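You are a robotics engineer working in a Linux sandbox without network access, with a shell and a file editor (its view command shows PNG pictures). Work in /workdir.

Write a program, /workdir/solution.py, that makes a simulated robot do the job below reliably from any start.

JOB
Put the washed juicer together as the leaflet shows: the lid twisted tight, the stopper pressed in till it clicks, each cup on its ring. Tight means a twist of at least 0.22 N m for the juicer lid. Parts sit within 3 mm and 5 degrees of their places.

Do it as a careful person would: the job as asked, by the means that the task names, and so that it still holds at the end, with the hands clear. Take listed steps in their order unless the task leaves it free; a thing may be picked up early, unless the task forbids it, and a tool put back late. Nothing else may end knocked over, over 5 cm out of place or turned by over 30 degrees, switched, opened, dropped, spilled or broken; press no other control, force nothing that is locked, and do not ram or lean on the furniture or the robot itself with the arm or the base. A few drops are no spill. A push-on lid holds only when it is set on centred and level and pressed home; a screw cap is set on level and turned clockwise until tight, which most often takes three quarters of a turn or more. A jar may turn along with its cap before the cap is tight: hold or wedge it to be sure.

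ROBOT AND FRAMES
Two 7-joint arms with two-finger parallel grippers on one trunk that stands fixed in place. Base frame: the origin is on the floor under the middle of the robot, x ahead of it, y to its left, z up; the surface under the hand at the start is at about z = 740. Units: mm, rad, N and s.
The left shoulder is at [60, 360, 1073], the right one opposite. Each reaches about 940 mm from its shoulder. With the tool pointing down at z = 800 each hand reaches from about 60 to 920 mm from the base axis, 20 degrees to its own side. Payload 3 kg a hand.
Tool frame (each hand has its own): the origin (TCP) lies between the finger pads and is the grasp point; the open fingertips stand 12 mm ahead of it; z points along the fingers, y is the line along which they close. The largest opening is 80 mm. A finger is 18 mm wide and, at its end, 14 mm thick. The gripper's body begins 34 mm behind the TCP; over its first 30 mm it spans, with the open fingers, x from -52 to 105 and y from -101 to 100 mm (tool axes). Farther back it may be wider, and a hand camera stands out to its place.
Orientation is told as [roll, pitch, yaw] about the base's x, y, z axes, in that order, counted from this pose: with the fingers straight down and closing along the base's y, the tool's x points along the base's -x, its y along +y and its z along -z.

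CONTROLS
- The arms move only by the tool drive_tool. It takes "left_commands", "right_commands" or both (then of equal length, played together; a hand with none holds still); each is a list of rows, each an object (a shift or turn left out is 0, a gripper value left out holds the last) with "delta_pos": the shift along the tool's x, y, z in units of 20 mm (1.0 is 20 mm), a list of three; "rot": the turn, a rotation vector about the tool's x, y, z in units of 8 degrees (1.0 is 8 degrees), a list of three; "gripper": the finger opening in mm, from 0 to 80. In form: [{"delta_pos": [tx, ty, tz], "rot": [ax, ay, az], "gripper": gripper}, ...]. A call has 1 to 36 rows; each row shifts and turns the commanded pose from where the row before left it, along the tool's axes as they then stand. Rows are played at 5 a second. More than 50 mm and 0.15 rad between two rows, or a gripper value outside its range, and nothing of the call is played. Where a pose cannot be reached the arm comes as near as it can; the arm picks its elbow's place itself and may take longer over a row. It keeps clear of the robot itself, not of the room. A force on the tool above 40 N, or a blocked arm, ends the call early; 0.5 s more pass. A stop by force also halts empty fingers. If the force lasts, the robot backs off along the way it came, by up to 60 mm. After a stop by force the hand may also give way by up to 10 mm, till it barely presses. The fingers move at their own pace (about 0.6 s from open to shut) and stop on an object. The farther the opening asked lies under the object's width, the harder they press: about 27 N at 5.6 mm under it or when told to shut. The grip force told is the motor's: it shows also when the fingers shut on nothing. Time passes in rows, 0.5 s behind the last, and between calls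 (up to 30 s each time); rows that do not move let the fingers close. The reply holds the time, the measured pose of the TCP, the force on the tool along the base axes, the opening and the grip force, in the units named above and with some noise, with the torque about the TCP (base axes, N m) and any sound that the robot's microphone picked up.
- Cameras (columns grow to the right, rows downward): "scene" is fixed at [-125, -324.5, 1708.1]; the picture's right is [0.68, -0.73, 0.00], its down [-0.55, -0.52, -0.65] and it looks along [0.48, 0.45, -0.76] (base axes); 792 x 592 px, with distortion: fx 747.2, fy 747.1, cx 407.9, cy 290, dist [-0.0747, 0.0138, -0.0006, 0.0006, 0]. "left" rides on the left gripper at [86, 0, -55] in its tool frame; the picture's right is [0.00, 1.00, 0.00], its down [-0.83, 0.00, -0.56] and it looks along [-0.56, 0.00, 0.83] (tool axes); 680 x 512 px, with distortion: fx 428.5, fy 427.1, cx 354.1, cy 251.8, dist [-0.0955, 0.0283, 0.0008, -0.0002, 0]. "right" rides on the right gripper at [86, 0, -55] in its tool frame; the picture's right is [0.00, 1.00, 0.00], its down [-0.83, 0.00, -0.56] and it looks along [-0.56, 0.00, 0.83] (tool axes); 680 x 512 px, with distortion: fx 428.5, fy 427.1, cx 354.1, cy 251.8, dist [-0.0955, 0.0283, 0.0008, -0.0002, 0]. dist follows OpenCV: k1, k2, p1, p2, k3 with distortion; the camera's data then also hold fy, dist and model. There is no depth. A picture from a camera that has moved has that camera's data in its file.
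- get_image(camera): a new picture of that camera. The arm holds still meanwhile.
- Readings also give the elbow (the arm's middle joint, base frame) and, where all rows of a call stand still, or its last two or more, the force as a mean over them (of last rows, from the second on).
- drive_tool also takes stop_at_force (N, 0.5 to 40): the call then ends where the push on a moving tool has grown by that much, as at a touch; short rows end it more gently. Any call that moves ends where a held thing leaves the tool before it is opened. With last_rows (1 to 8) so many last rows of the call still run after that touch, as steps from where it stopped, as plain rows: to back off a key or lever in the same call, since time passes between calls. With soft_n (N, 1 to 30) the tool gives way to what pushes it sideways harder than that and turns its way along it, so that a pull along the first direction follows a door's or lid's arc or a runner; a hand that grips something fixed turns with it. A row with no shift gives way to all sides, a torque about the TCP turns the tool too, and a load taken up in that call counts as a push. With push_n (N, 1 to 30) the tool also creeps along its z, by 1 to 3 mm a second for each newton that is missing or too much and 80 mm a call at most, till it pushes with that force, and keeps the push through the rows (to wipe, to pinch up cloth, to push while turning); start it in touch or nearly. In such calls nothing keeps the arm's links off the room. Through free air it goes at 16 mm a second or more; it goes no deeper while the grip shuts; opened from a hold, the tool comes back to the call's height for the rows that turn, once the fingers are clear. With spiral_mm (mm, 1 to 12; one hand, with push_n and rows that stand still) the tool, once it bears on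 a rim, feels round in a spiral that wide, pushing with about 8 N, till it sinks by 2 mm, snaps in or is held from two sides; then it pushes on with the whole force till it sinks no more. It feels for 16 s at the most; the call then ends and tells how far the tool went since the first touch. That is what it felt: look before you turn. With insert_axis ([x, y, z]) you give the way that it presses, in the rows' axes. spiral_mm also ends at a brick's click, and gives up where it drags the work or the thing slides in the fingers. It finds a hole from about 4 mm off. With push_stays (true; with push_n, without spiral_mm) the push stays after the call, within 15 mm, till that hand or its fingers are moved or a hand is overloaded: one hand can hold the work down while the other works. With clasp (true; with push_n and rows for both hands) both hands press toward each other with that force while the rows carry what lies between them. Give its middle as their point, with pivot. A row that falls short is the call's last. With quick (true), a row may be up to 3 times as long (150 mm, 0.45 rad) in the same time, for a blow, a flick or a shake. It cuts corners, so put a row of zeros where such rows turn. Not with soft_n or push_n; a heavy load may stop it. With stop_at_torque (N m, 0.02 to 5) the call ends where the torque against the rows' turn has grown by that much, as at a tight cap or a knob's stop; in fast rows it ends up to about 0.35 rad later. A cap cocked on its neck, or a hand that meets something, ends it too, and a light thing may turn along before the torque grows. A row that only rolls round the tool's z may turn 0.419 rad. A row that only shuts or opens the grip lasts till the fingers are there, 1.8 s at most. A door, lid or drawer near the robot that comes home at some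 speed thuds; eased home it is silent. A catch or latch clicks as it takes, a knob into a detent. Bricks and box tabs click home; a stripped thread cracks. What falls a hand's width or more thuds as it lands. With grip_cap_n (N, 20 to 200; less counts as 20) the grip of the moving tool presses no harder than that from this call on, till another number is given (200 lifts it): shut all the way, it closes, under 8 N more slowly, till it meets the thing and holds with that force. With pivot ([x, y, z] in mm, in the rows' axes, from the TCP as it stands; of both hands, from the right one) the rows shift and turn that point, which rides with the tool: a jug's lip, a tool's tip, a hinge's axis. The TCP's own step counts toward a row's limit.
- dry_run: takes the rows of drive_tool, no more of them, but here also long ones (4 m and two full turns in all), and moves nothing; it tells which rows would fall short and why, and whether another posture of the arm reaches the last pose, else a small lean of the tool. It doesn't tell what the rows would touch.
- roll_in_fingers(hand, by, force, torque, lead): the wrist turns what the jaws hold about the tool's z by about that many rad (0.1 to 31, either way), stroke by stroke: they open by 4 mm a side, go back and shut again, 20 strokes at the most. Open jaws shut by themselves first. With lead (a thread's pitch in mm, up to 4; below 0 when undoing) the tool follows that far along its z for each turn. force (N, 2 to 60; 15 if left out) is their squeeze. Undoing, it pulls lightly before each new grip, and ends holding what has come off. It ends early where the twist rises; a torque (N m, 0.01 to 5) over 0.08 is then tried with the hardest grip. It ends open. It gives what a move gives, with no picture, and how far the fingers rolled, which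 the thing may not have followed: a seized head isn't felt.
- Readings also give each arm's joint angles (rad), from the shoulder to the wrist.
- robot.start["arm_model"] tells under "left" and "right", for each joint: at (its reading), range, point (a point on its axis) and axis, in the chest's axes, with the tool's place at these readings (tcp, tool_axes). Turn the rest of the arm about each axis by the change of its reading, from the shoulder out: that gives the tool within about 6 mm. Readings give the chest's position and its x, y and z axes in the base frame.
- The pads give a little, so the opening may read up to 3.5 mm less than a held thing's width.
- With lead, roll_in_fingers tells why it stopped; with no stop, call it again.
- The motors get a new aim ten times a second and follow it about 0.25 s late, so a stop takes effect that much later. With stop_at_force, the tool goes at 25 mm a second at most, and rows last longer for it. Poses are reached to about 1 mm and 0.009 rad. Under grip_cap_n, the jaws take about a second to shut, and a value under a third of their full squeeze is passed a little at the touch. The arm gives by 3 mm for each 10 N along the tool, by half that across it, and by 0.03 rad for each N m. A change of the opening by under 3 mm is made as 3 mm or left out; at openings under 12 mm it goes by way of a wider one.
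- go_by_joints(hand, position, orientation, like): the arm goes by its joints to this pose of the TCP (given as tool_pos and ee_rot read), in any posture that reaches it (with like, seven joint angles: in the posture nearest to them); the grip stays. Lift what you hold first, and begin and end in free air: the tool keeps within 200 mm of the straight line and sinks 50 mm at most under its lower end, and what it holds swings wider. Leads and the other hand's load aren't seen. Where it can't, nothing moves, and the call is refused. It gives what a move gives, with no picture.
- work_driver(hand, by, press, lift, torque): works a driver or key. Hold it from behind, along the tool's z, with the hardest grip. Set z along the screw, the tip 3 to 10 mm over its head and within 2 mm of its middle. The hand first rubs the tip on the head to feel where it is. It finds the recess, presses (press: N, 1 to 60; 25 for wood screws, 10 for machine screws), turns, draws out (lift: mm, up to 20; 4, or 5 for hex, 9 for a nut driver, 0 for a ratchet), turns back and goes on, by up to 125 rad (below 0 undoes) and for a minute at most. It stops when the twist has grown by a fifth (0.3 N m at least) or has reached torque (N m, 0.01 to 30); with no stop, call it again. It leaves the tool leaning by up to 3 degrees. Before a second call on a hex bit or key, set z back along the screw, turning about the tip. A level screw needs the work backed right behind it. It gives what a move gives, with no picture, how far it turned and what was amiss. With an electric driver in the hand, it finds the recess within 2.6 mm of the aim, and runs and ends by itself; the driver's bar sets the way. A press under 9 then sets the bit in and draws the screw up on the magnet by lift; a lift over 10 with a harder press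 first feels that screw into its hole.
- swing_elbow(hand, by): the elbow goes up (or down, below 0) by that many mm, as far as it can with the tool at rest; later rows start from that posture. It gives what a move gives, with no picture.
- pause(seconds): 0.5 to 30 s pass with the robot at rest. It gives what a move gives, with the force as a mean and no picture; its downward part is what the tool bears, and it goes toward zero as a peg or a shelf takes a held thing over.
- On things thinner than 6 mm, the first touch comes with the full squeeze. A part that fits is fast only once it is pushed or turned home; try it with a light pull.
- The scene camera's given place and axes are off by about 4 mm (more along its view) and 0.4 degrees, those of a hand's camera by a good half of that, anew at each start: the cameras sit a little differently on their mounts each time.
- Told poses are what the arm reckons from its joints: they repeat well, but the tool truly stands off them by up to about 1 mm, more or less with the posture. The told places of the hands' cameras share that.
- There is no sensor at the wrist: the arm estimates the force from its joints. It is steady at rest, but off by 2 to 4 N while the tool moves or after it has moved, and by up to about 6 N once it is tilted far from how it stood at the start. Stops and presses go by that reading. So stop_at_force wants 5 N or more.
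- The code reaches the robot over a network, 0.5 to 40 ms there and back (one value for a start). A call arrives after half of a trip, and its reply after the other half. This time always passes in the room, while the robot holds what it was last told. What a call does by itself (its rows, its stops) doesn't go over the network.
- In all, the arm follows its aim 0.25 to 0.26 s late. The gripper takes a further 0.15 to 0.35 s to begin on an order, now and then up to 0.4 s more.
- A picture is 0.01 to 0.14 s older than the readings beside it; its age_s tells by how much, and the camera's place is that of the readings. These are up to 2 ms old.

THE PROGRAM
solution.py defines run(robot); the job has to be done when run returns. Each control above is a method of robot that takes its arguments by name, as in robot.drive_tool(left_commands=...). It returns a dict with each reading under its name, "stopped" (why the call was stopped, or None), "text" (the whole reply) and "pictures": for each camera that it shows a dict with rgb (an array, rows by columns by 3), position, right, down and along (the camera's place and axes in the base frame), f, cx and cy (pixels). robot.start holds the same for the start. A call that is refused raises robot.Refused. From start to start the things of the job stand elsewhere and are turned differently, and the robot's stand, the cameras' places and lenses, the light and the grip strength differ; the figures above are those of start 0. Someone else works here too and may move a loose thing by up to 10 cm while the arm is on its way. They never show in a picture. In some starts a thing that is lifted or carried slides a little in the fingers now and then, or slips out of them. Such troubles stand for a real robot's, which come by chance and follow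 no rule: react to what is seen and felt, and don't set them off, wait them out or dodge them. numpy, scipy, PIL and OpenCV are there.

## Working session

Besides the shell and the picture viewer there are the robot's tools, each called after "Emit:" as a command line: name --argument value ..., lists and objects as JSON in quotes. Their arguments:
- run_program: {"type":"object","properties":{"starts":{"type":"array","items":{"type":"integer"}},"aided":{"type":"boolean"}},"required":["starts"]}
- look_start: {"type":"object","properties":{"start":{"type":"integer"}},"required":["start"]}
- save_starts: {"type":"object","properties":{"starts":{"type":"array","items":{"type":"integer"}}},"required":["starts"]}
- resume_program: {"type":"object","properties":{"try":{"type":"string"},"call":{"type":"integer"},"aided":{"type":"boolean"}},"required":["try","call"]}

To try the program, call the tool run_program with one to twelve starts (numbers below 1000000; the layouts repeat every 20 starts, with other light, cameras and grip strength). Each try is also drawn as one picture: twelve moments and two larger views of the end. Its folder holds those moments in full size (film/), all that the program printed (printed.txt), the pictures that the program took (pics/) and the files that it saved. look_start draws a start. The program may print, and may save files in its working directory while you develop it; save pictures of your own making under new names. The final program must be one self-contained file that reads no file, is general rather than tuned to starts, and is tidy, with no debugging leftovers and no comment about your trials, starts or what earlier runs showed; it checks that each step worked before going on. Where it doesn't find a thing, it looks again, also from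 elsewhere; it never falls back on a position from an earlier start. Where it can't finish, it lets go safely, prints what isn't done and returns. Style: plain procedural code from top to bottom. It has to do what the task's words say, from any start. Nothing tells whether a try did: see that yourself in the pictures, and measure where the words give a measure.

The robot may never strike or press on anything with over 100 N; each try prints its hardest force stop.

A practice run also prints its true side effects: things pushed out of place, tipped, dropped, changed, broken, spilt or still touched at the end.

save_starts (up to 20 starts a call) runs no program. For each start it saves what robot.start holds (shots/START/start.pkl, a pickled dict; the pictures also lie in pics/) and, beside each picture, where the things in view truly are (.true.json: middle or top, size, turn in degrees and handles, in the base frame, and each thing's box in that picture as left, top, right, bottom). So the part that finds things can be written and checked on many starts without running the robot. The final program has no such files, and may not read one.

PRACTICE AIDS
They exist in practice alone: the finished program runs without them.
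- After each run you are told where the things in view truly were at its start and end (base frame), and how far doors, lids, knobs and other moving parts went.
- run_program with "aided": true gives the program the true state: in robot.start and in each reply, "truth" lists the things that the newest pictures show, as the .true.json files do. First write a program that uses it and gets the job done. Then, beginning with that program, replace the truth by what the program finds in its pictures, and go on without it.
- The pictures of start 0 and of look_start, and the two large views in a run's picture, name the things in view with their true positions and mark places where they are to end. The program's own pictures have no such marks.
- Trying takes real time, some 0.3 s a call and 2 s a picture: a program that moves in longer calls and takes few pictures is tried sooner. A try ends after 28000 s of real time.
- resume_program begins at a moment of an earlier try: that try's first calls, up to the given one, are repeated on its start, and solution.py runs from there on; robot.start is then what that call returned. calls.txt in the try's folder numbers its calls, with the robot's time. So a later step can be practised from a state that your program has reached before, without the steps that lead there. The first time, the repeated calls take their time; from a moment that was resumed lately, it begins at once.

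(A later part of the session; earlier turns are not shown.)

View /tmp/m.png

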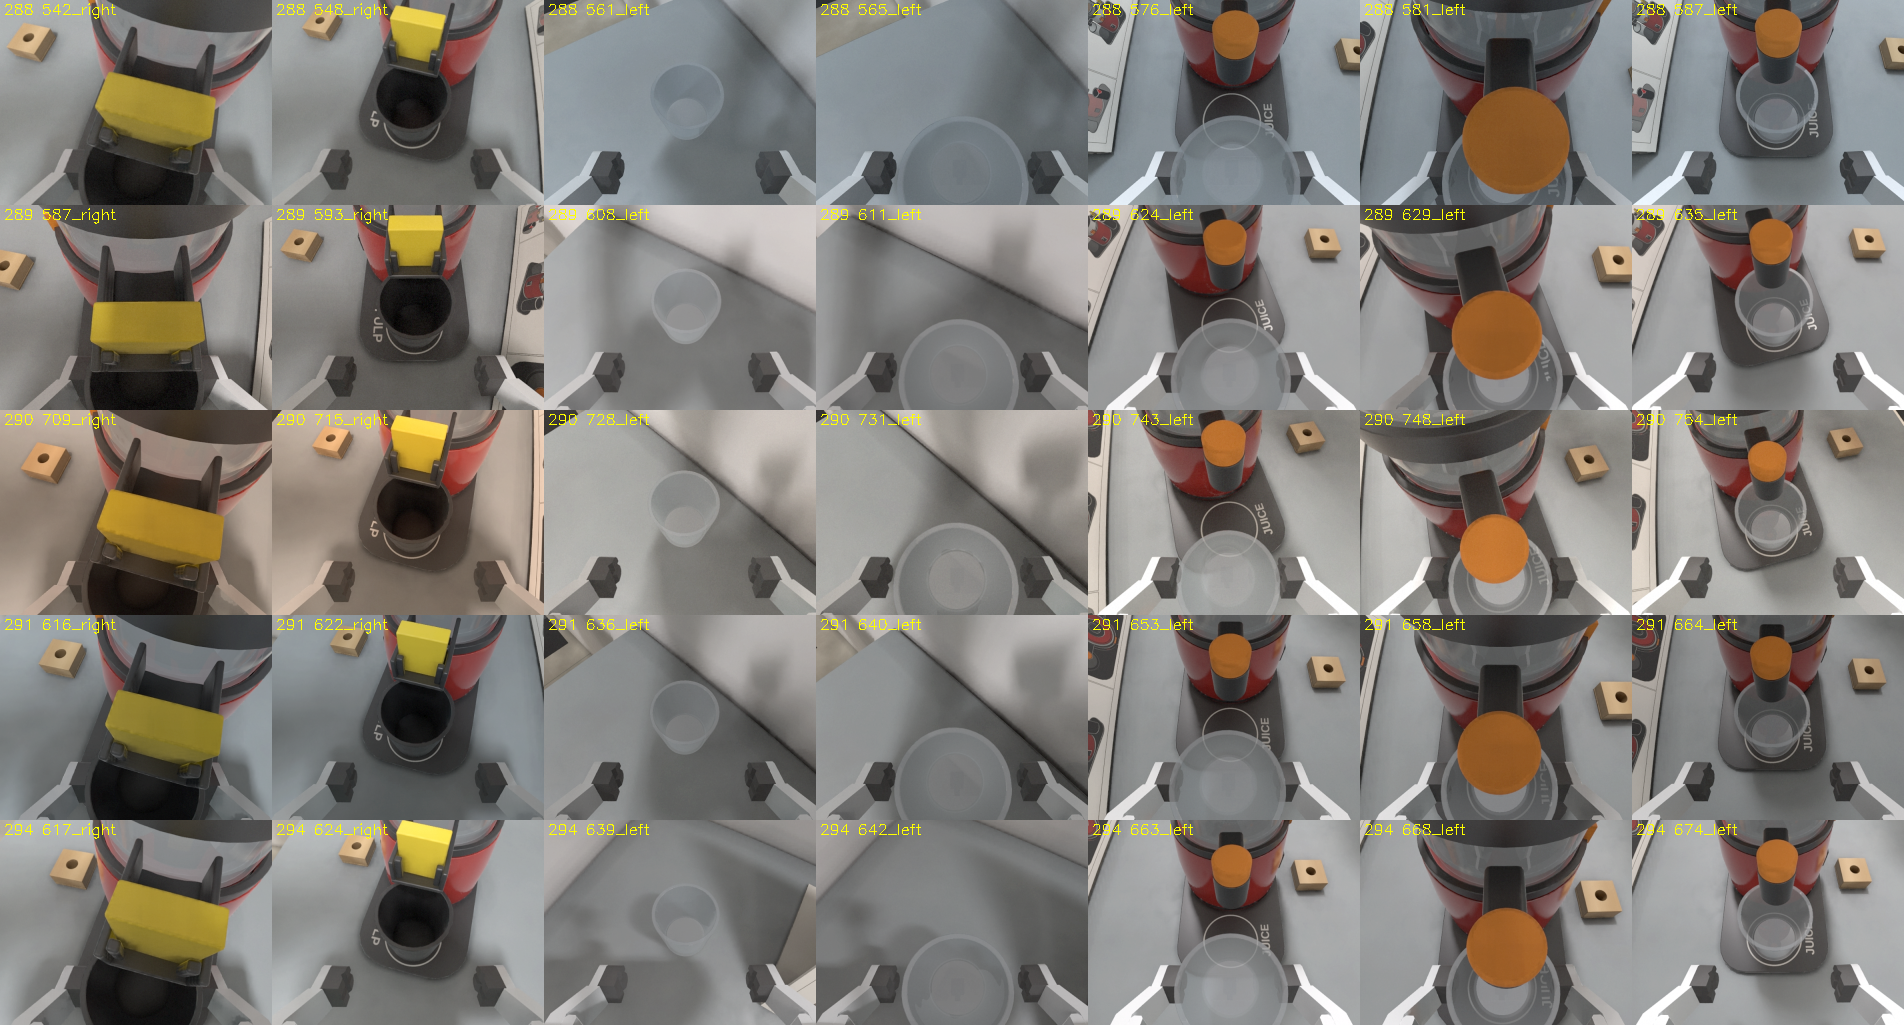

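View /tmp/e.png

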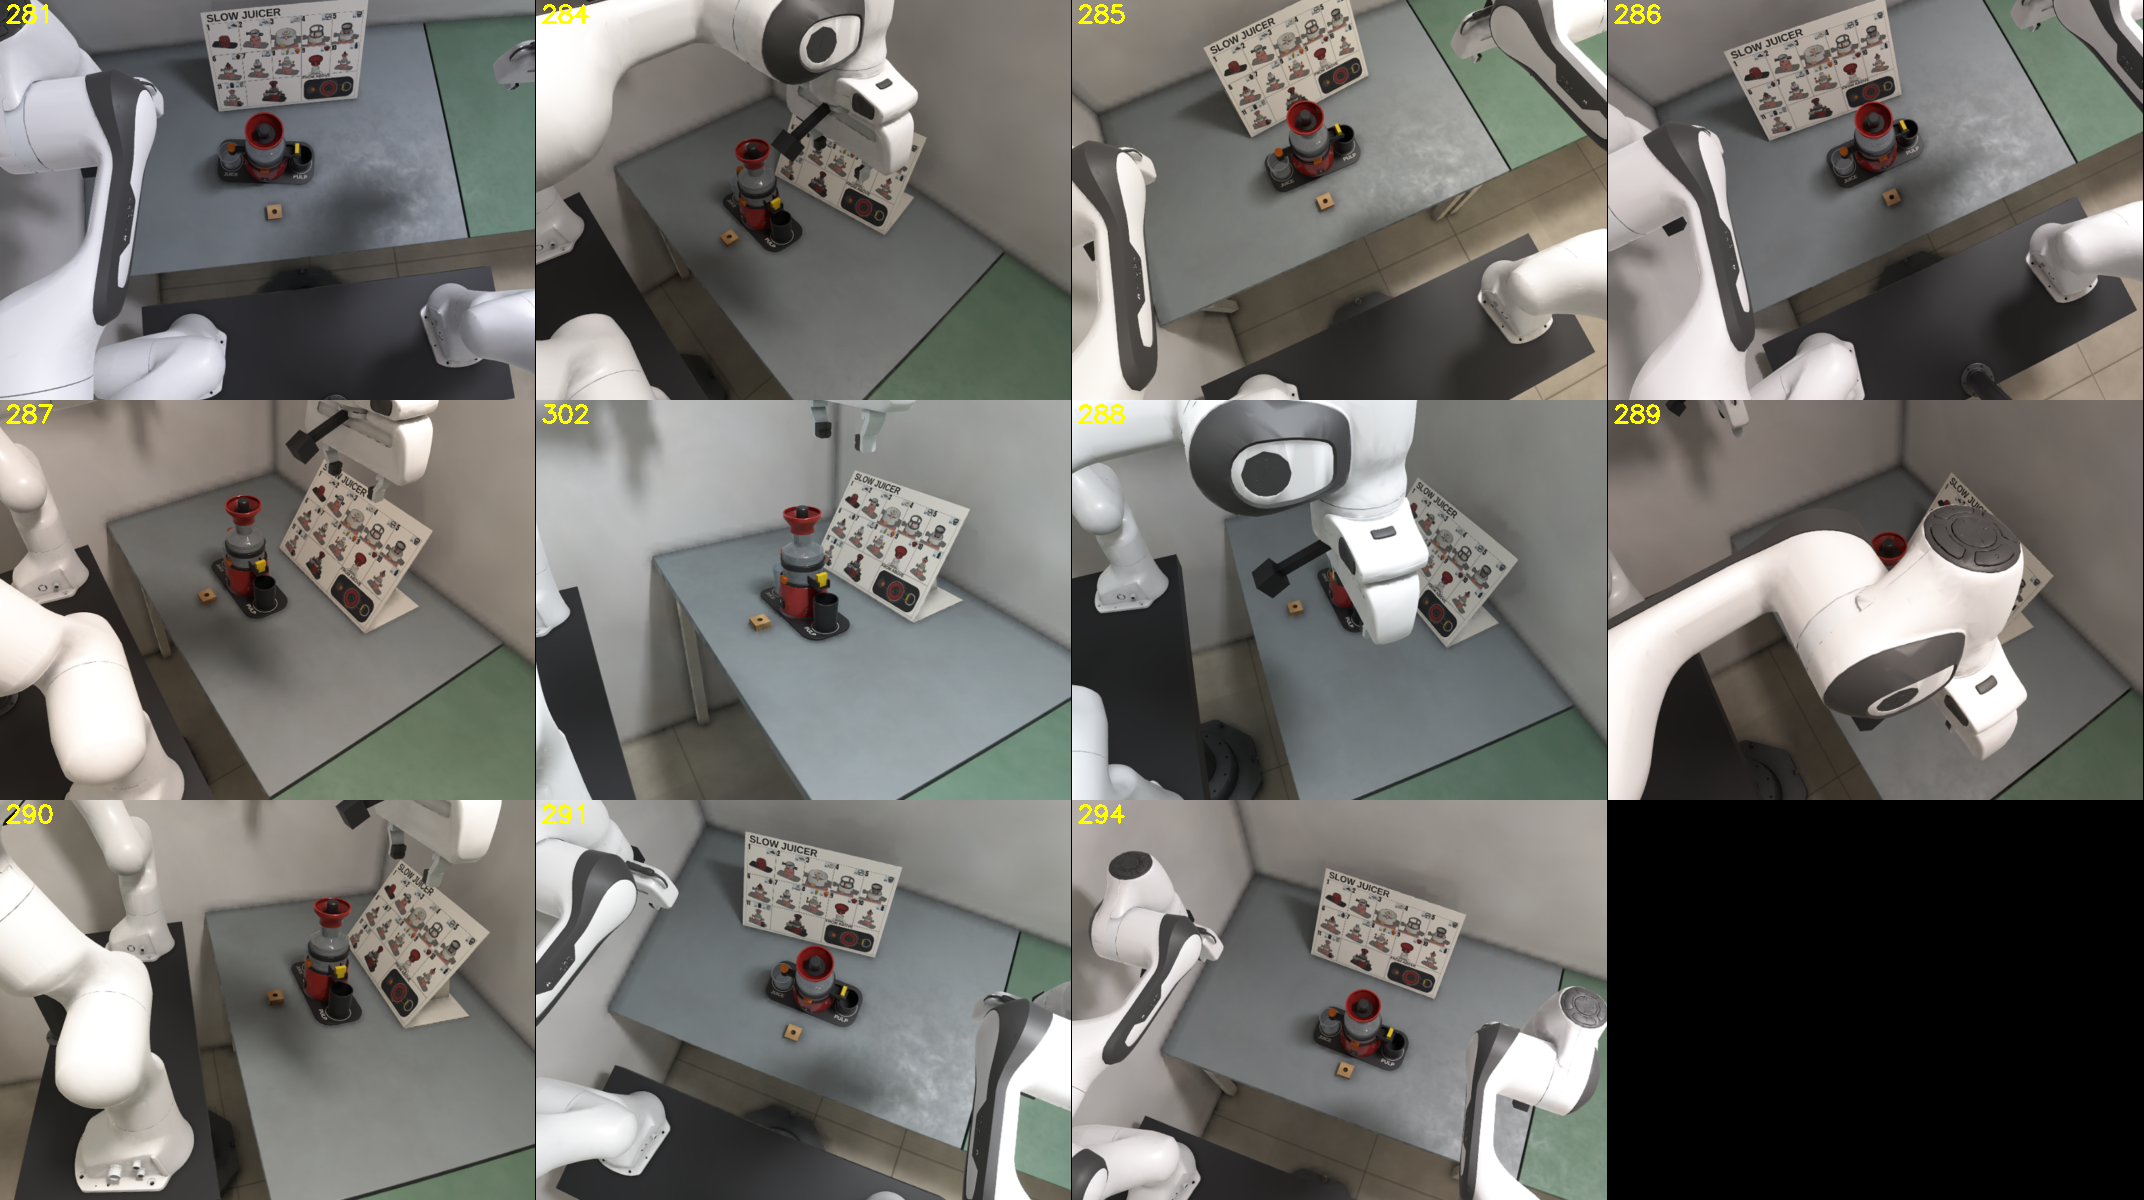

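```bash
cd /workdir; cmp solution.py solution_056.py && echo same; ls runs/057_start288/film/; ls runs/057_start288/pics | tail -12; tail -25 runs/057_start288/printed.txt
```

```text
same
00_0s.png
01_24s.png
02_50s.png
03_110s.png
04_139s.png
05_173s.png
06_215s.png
07_272s.png
08_339s.png
09_470s.png
10_579s.png
11_680s.png
548_right.json
548_right.png
561_left.json
561_left.png
565_left.json
565_left.png
576_left.json
576_left.png
581_left.json
581_left.png
587_left.json
587_left.png
The juicer is put together.
```

```bash
cd /workdir; python3 -c "
from PIL import Image
import glob
fs=['runs/057_start288/film/10_579s.png','runs/057_start288/film/11_680s.png']+sorted(glob.glob('runs/057_start288/pics/*.png'))[-10:]
W,H=520,390
im=Image.new('RGB',(W*4,H*3))
for i,f in enumerate(fs):
    im.paste(Image.open(f).convert('RGB').resize((W,H)),((i%4)*W,(i//4)*H))
im.save('/tmp/chk288.png');print(fs)
"
```

```text
['runs/057_start288/film/10_579s.png', 'runs/057_start288/film/11_680s.png', 'runs/057_start288/pics/523_right.png', 'runs/057_start288/pics/526_right.png', 'runs/057_start288/pics/536_right.png', 'runs/057_start288/pics/542_right.png', 'runs/057_start288/pics/548_right.png', 'runs/057_start288/pics/561_left.png', 'runs/057_start288/pics/565_left.png', 'runs/057_start288/pics/576_left.png', 'runs/057_start288/pics/581_left.png', 'runs/057_start288/pics/587_left.png']
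```

View /tmp/chk288.png

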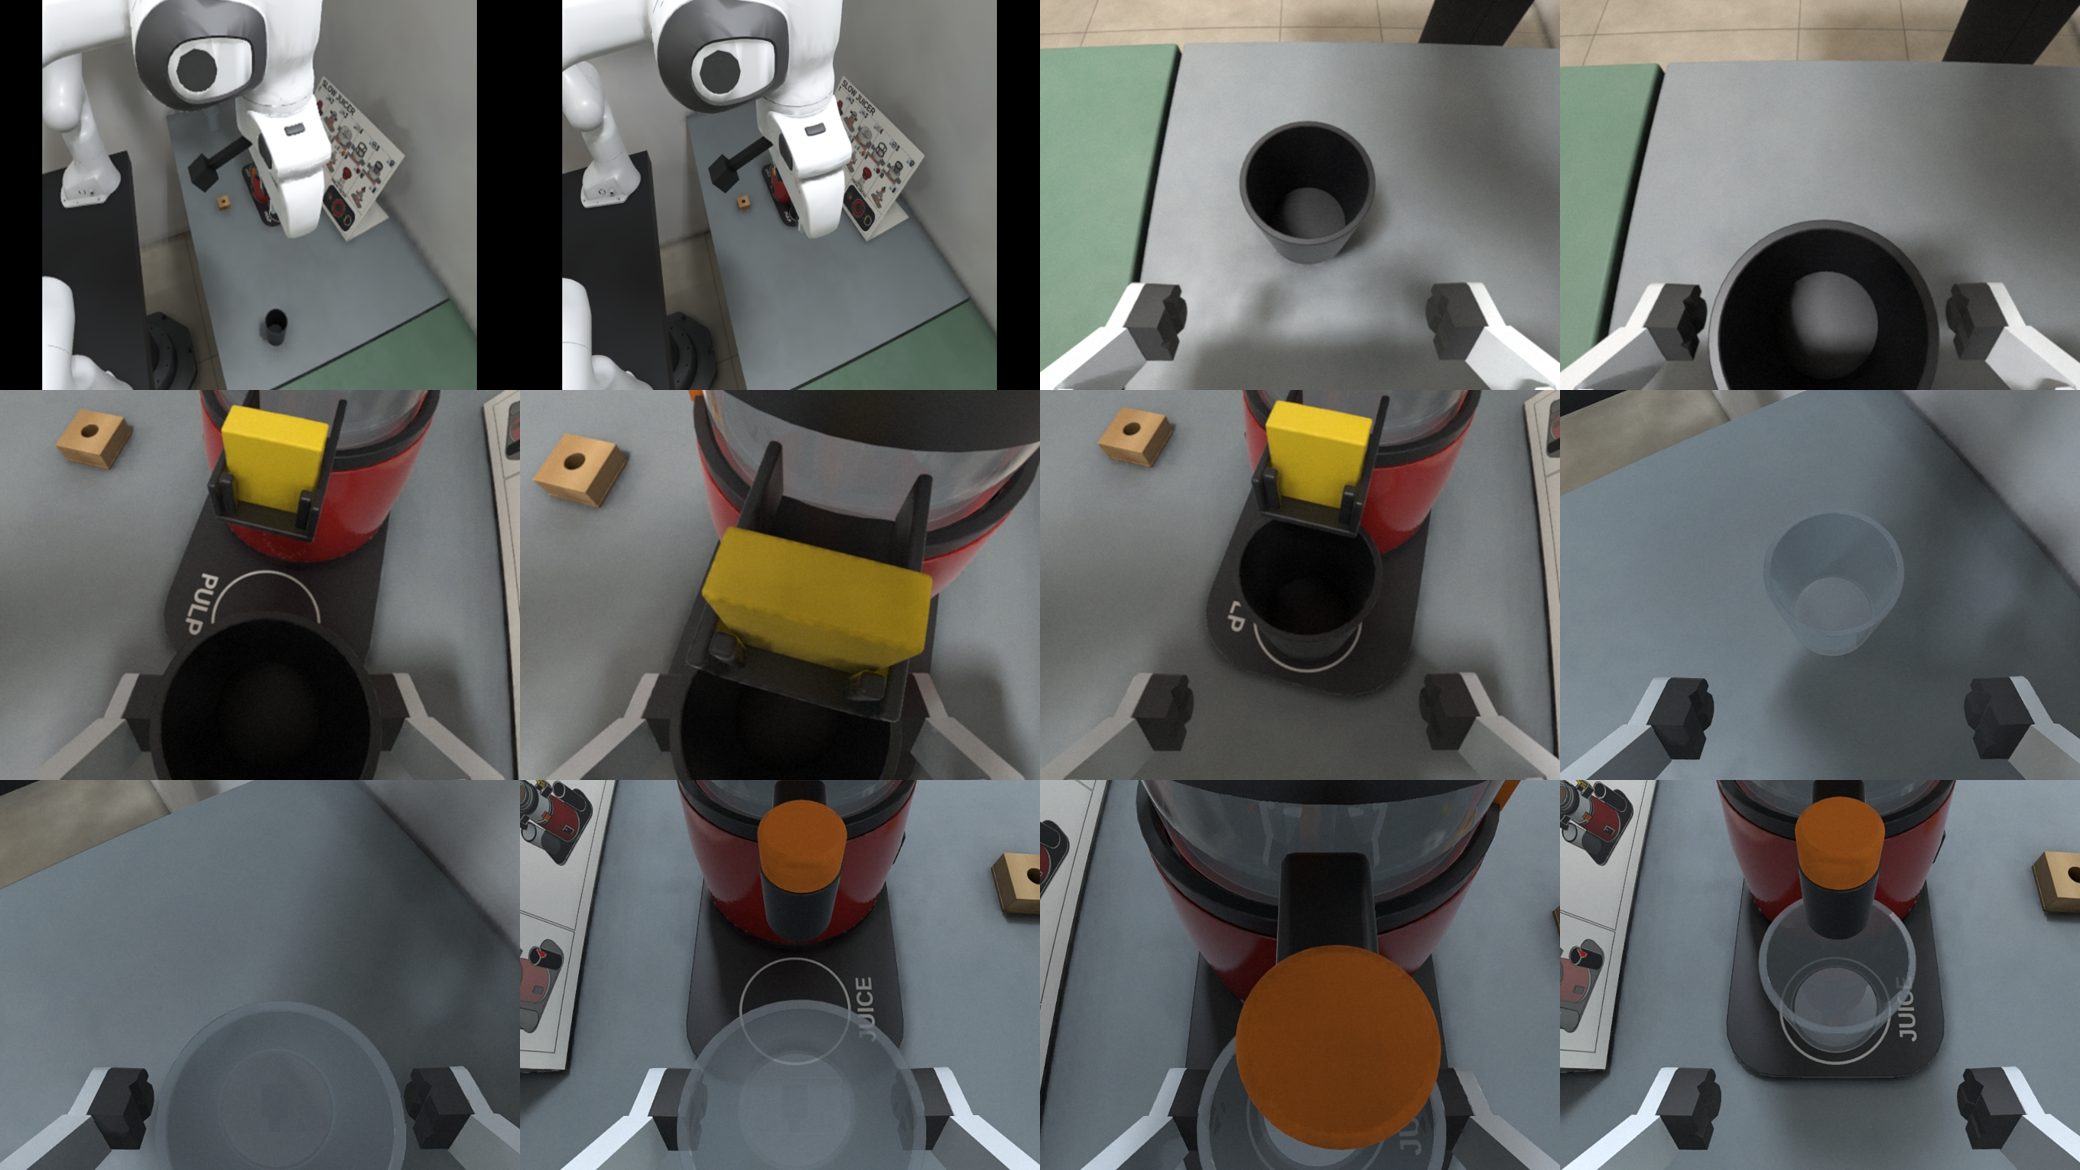

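```bash
cd /workdir; python3 -c "
from PIL import Image, ImageDraw
import glob,os
fs=['runs/057_start288/film/09_470s.png']+sorted(glob.glob('runs/057_start288/pics/*.png'))[-29:-10]
W,H=420,316
im=Image.new('RGB',(W*5,H*4))
d=ImageDraw.Draw(im)
for i,f in enumerate(fs):
    im.paste(Image.open(f).convert('RGB').resize((W,H)),((i%5)*W,(i//5)*H))
    d.text(((i%5)*W+4,(i//5)*H+4),os.path.basename(f),fill=(255,255,0))
im.save('/tmp/chk288b.png')
"
```

```text
(no output)
```

View /tmp/chk288b.png

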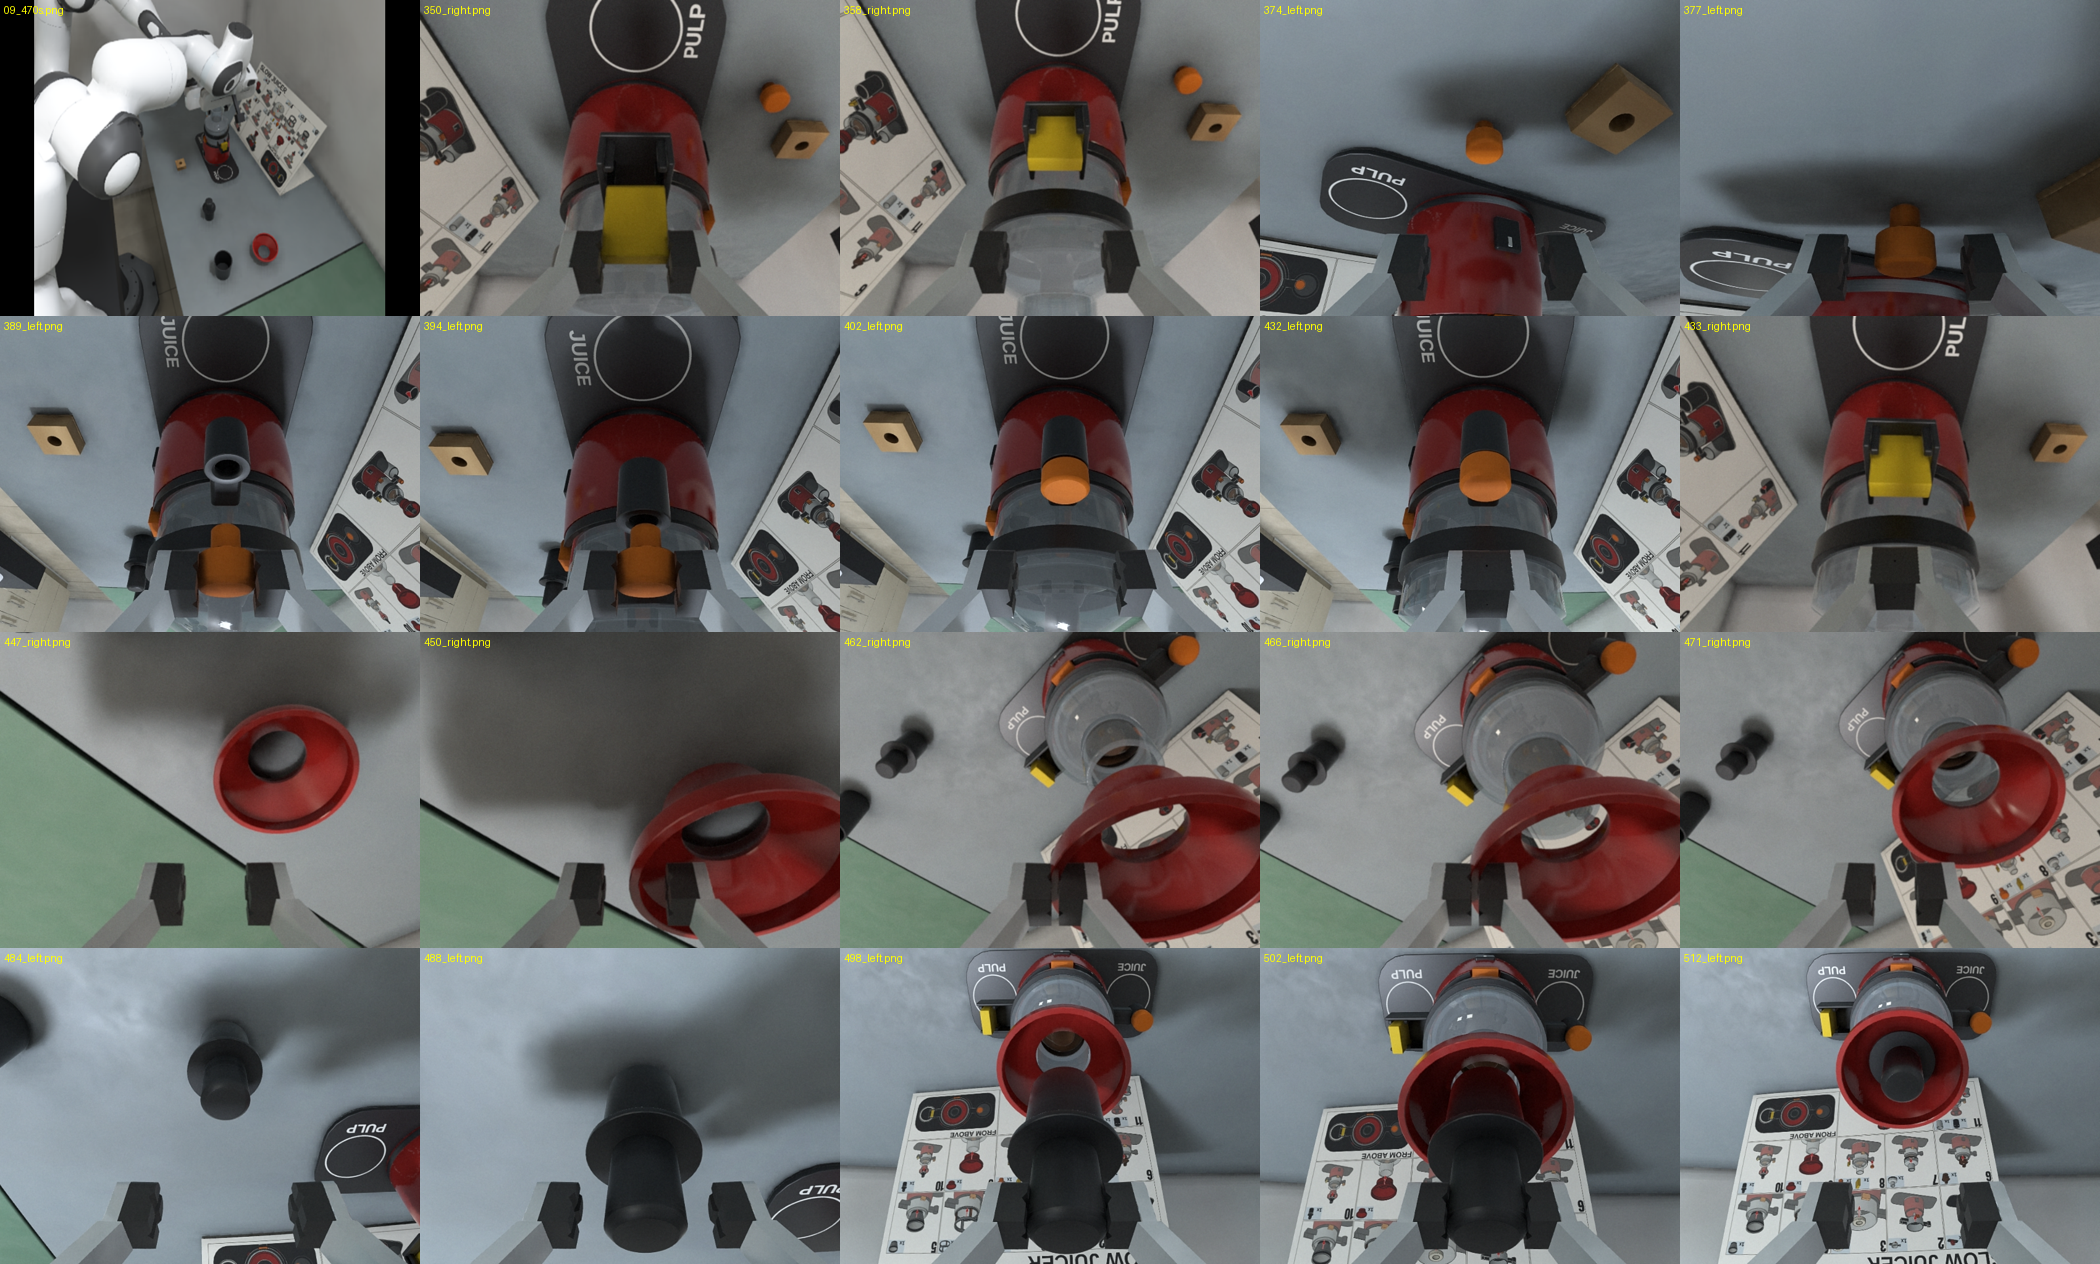

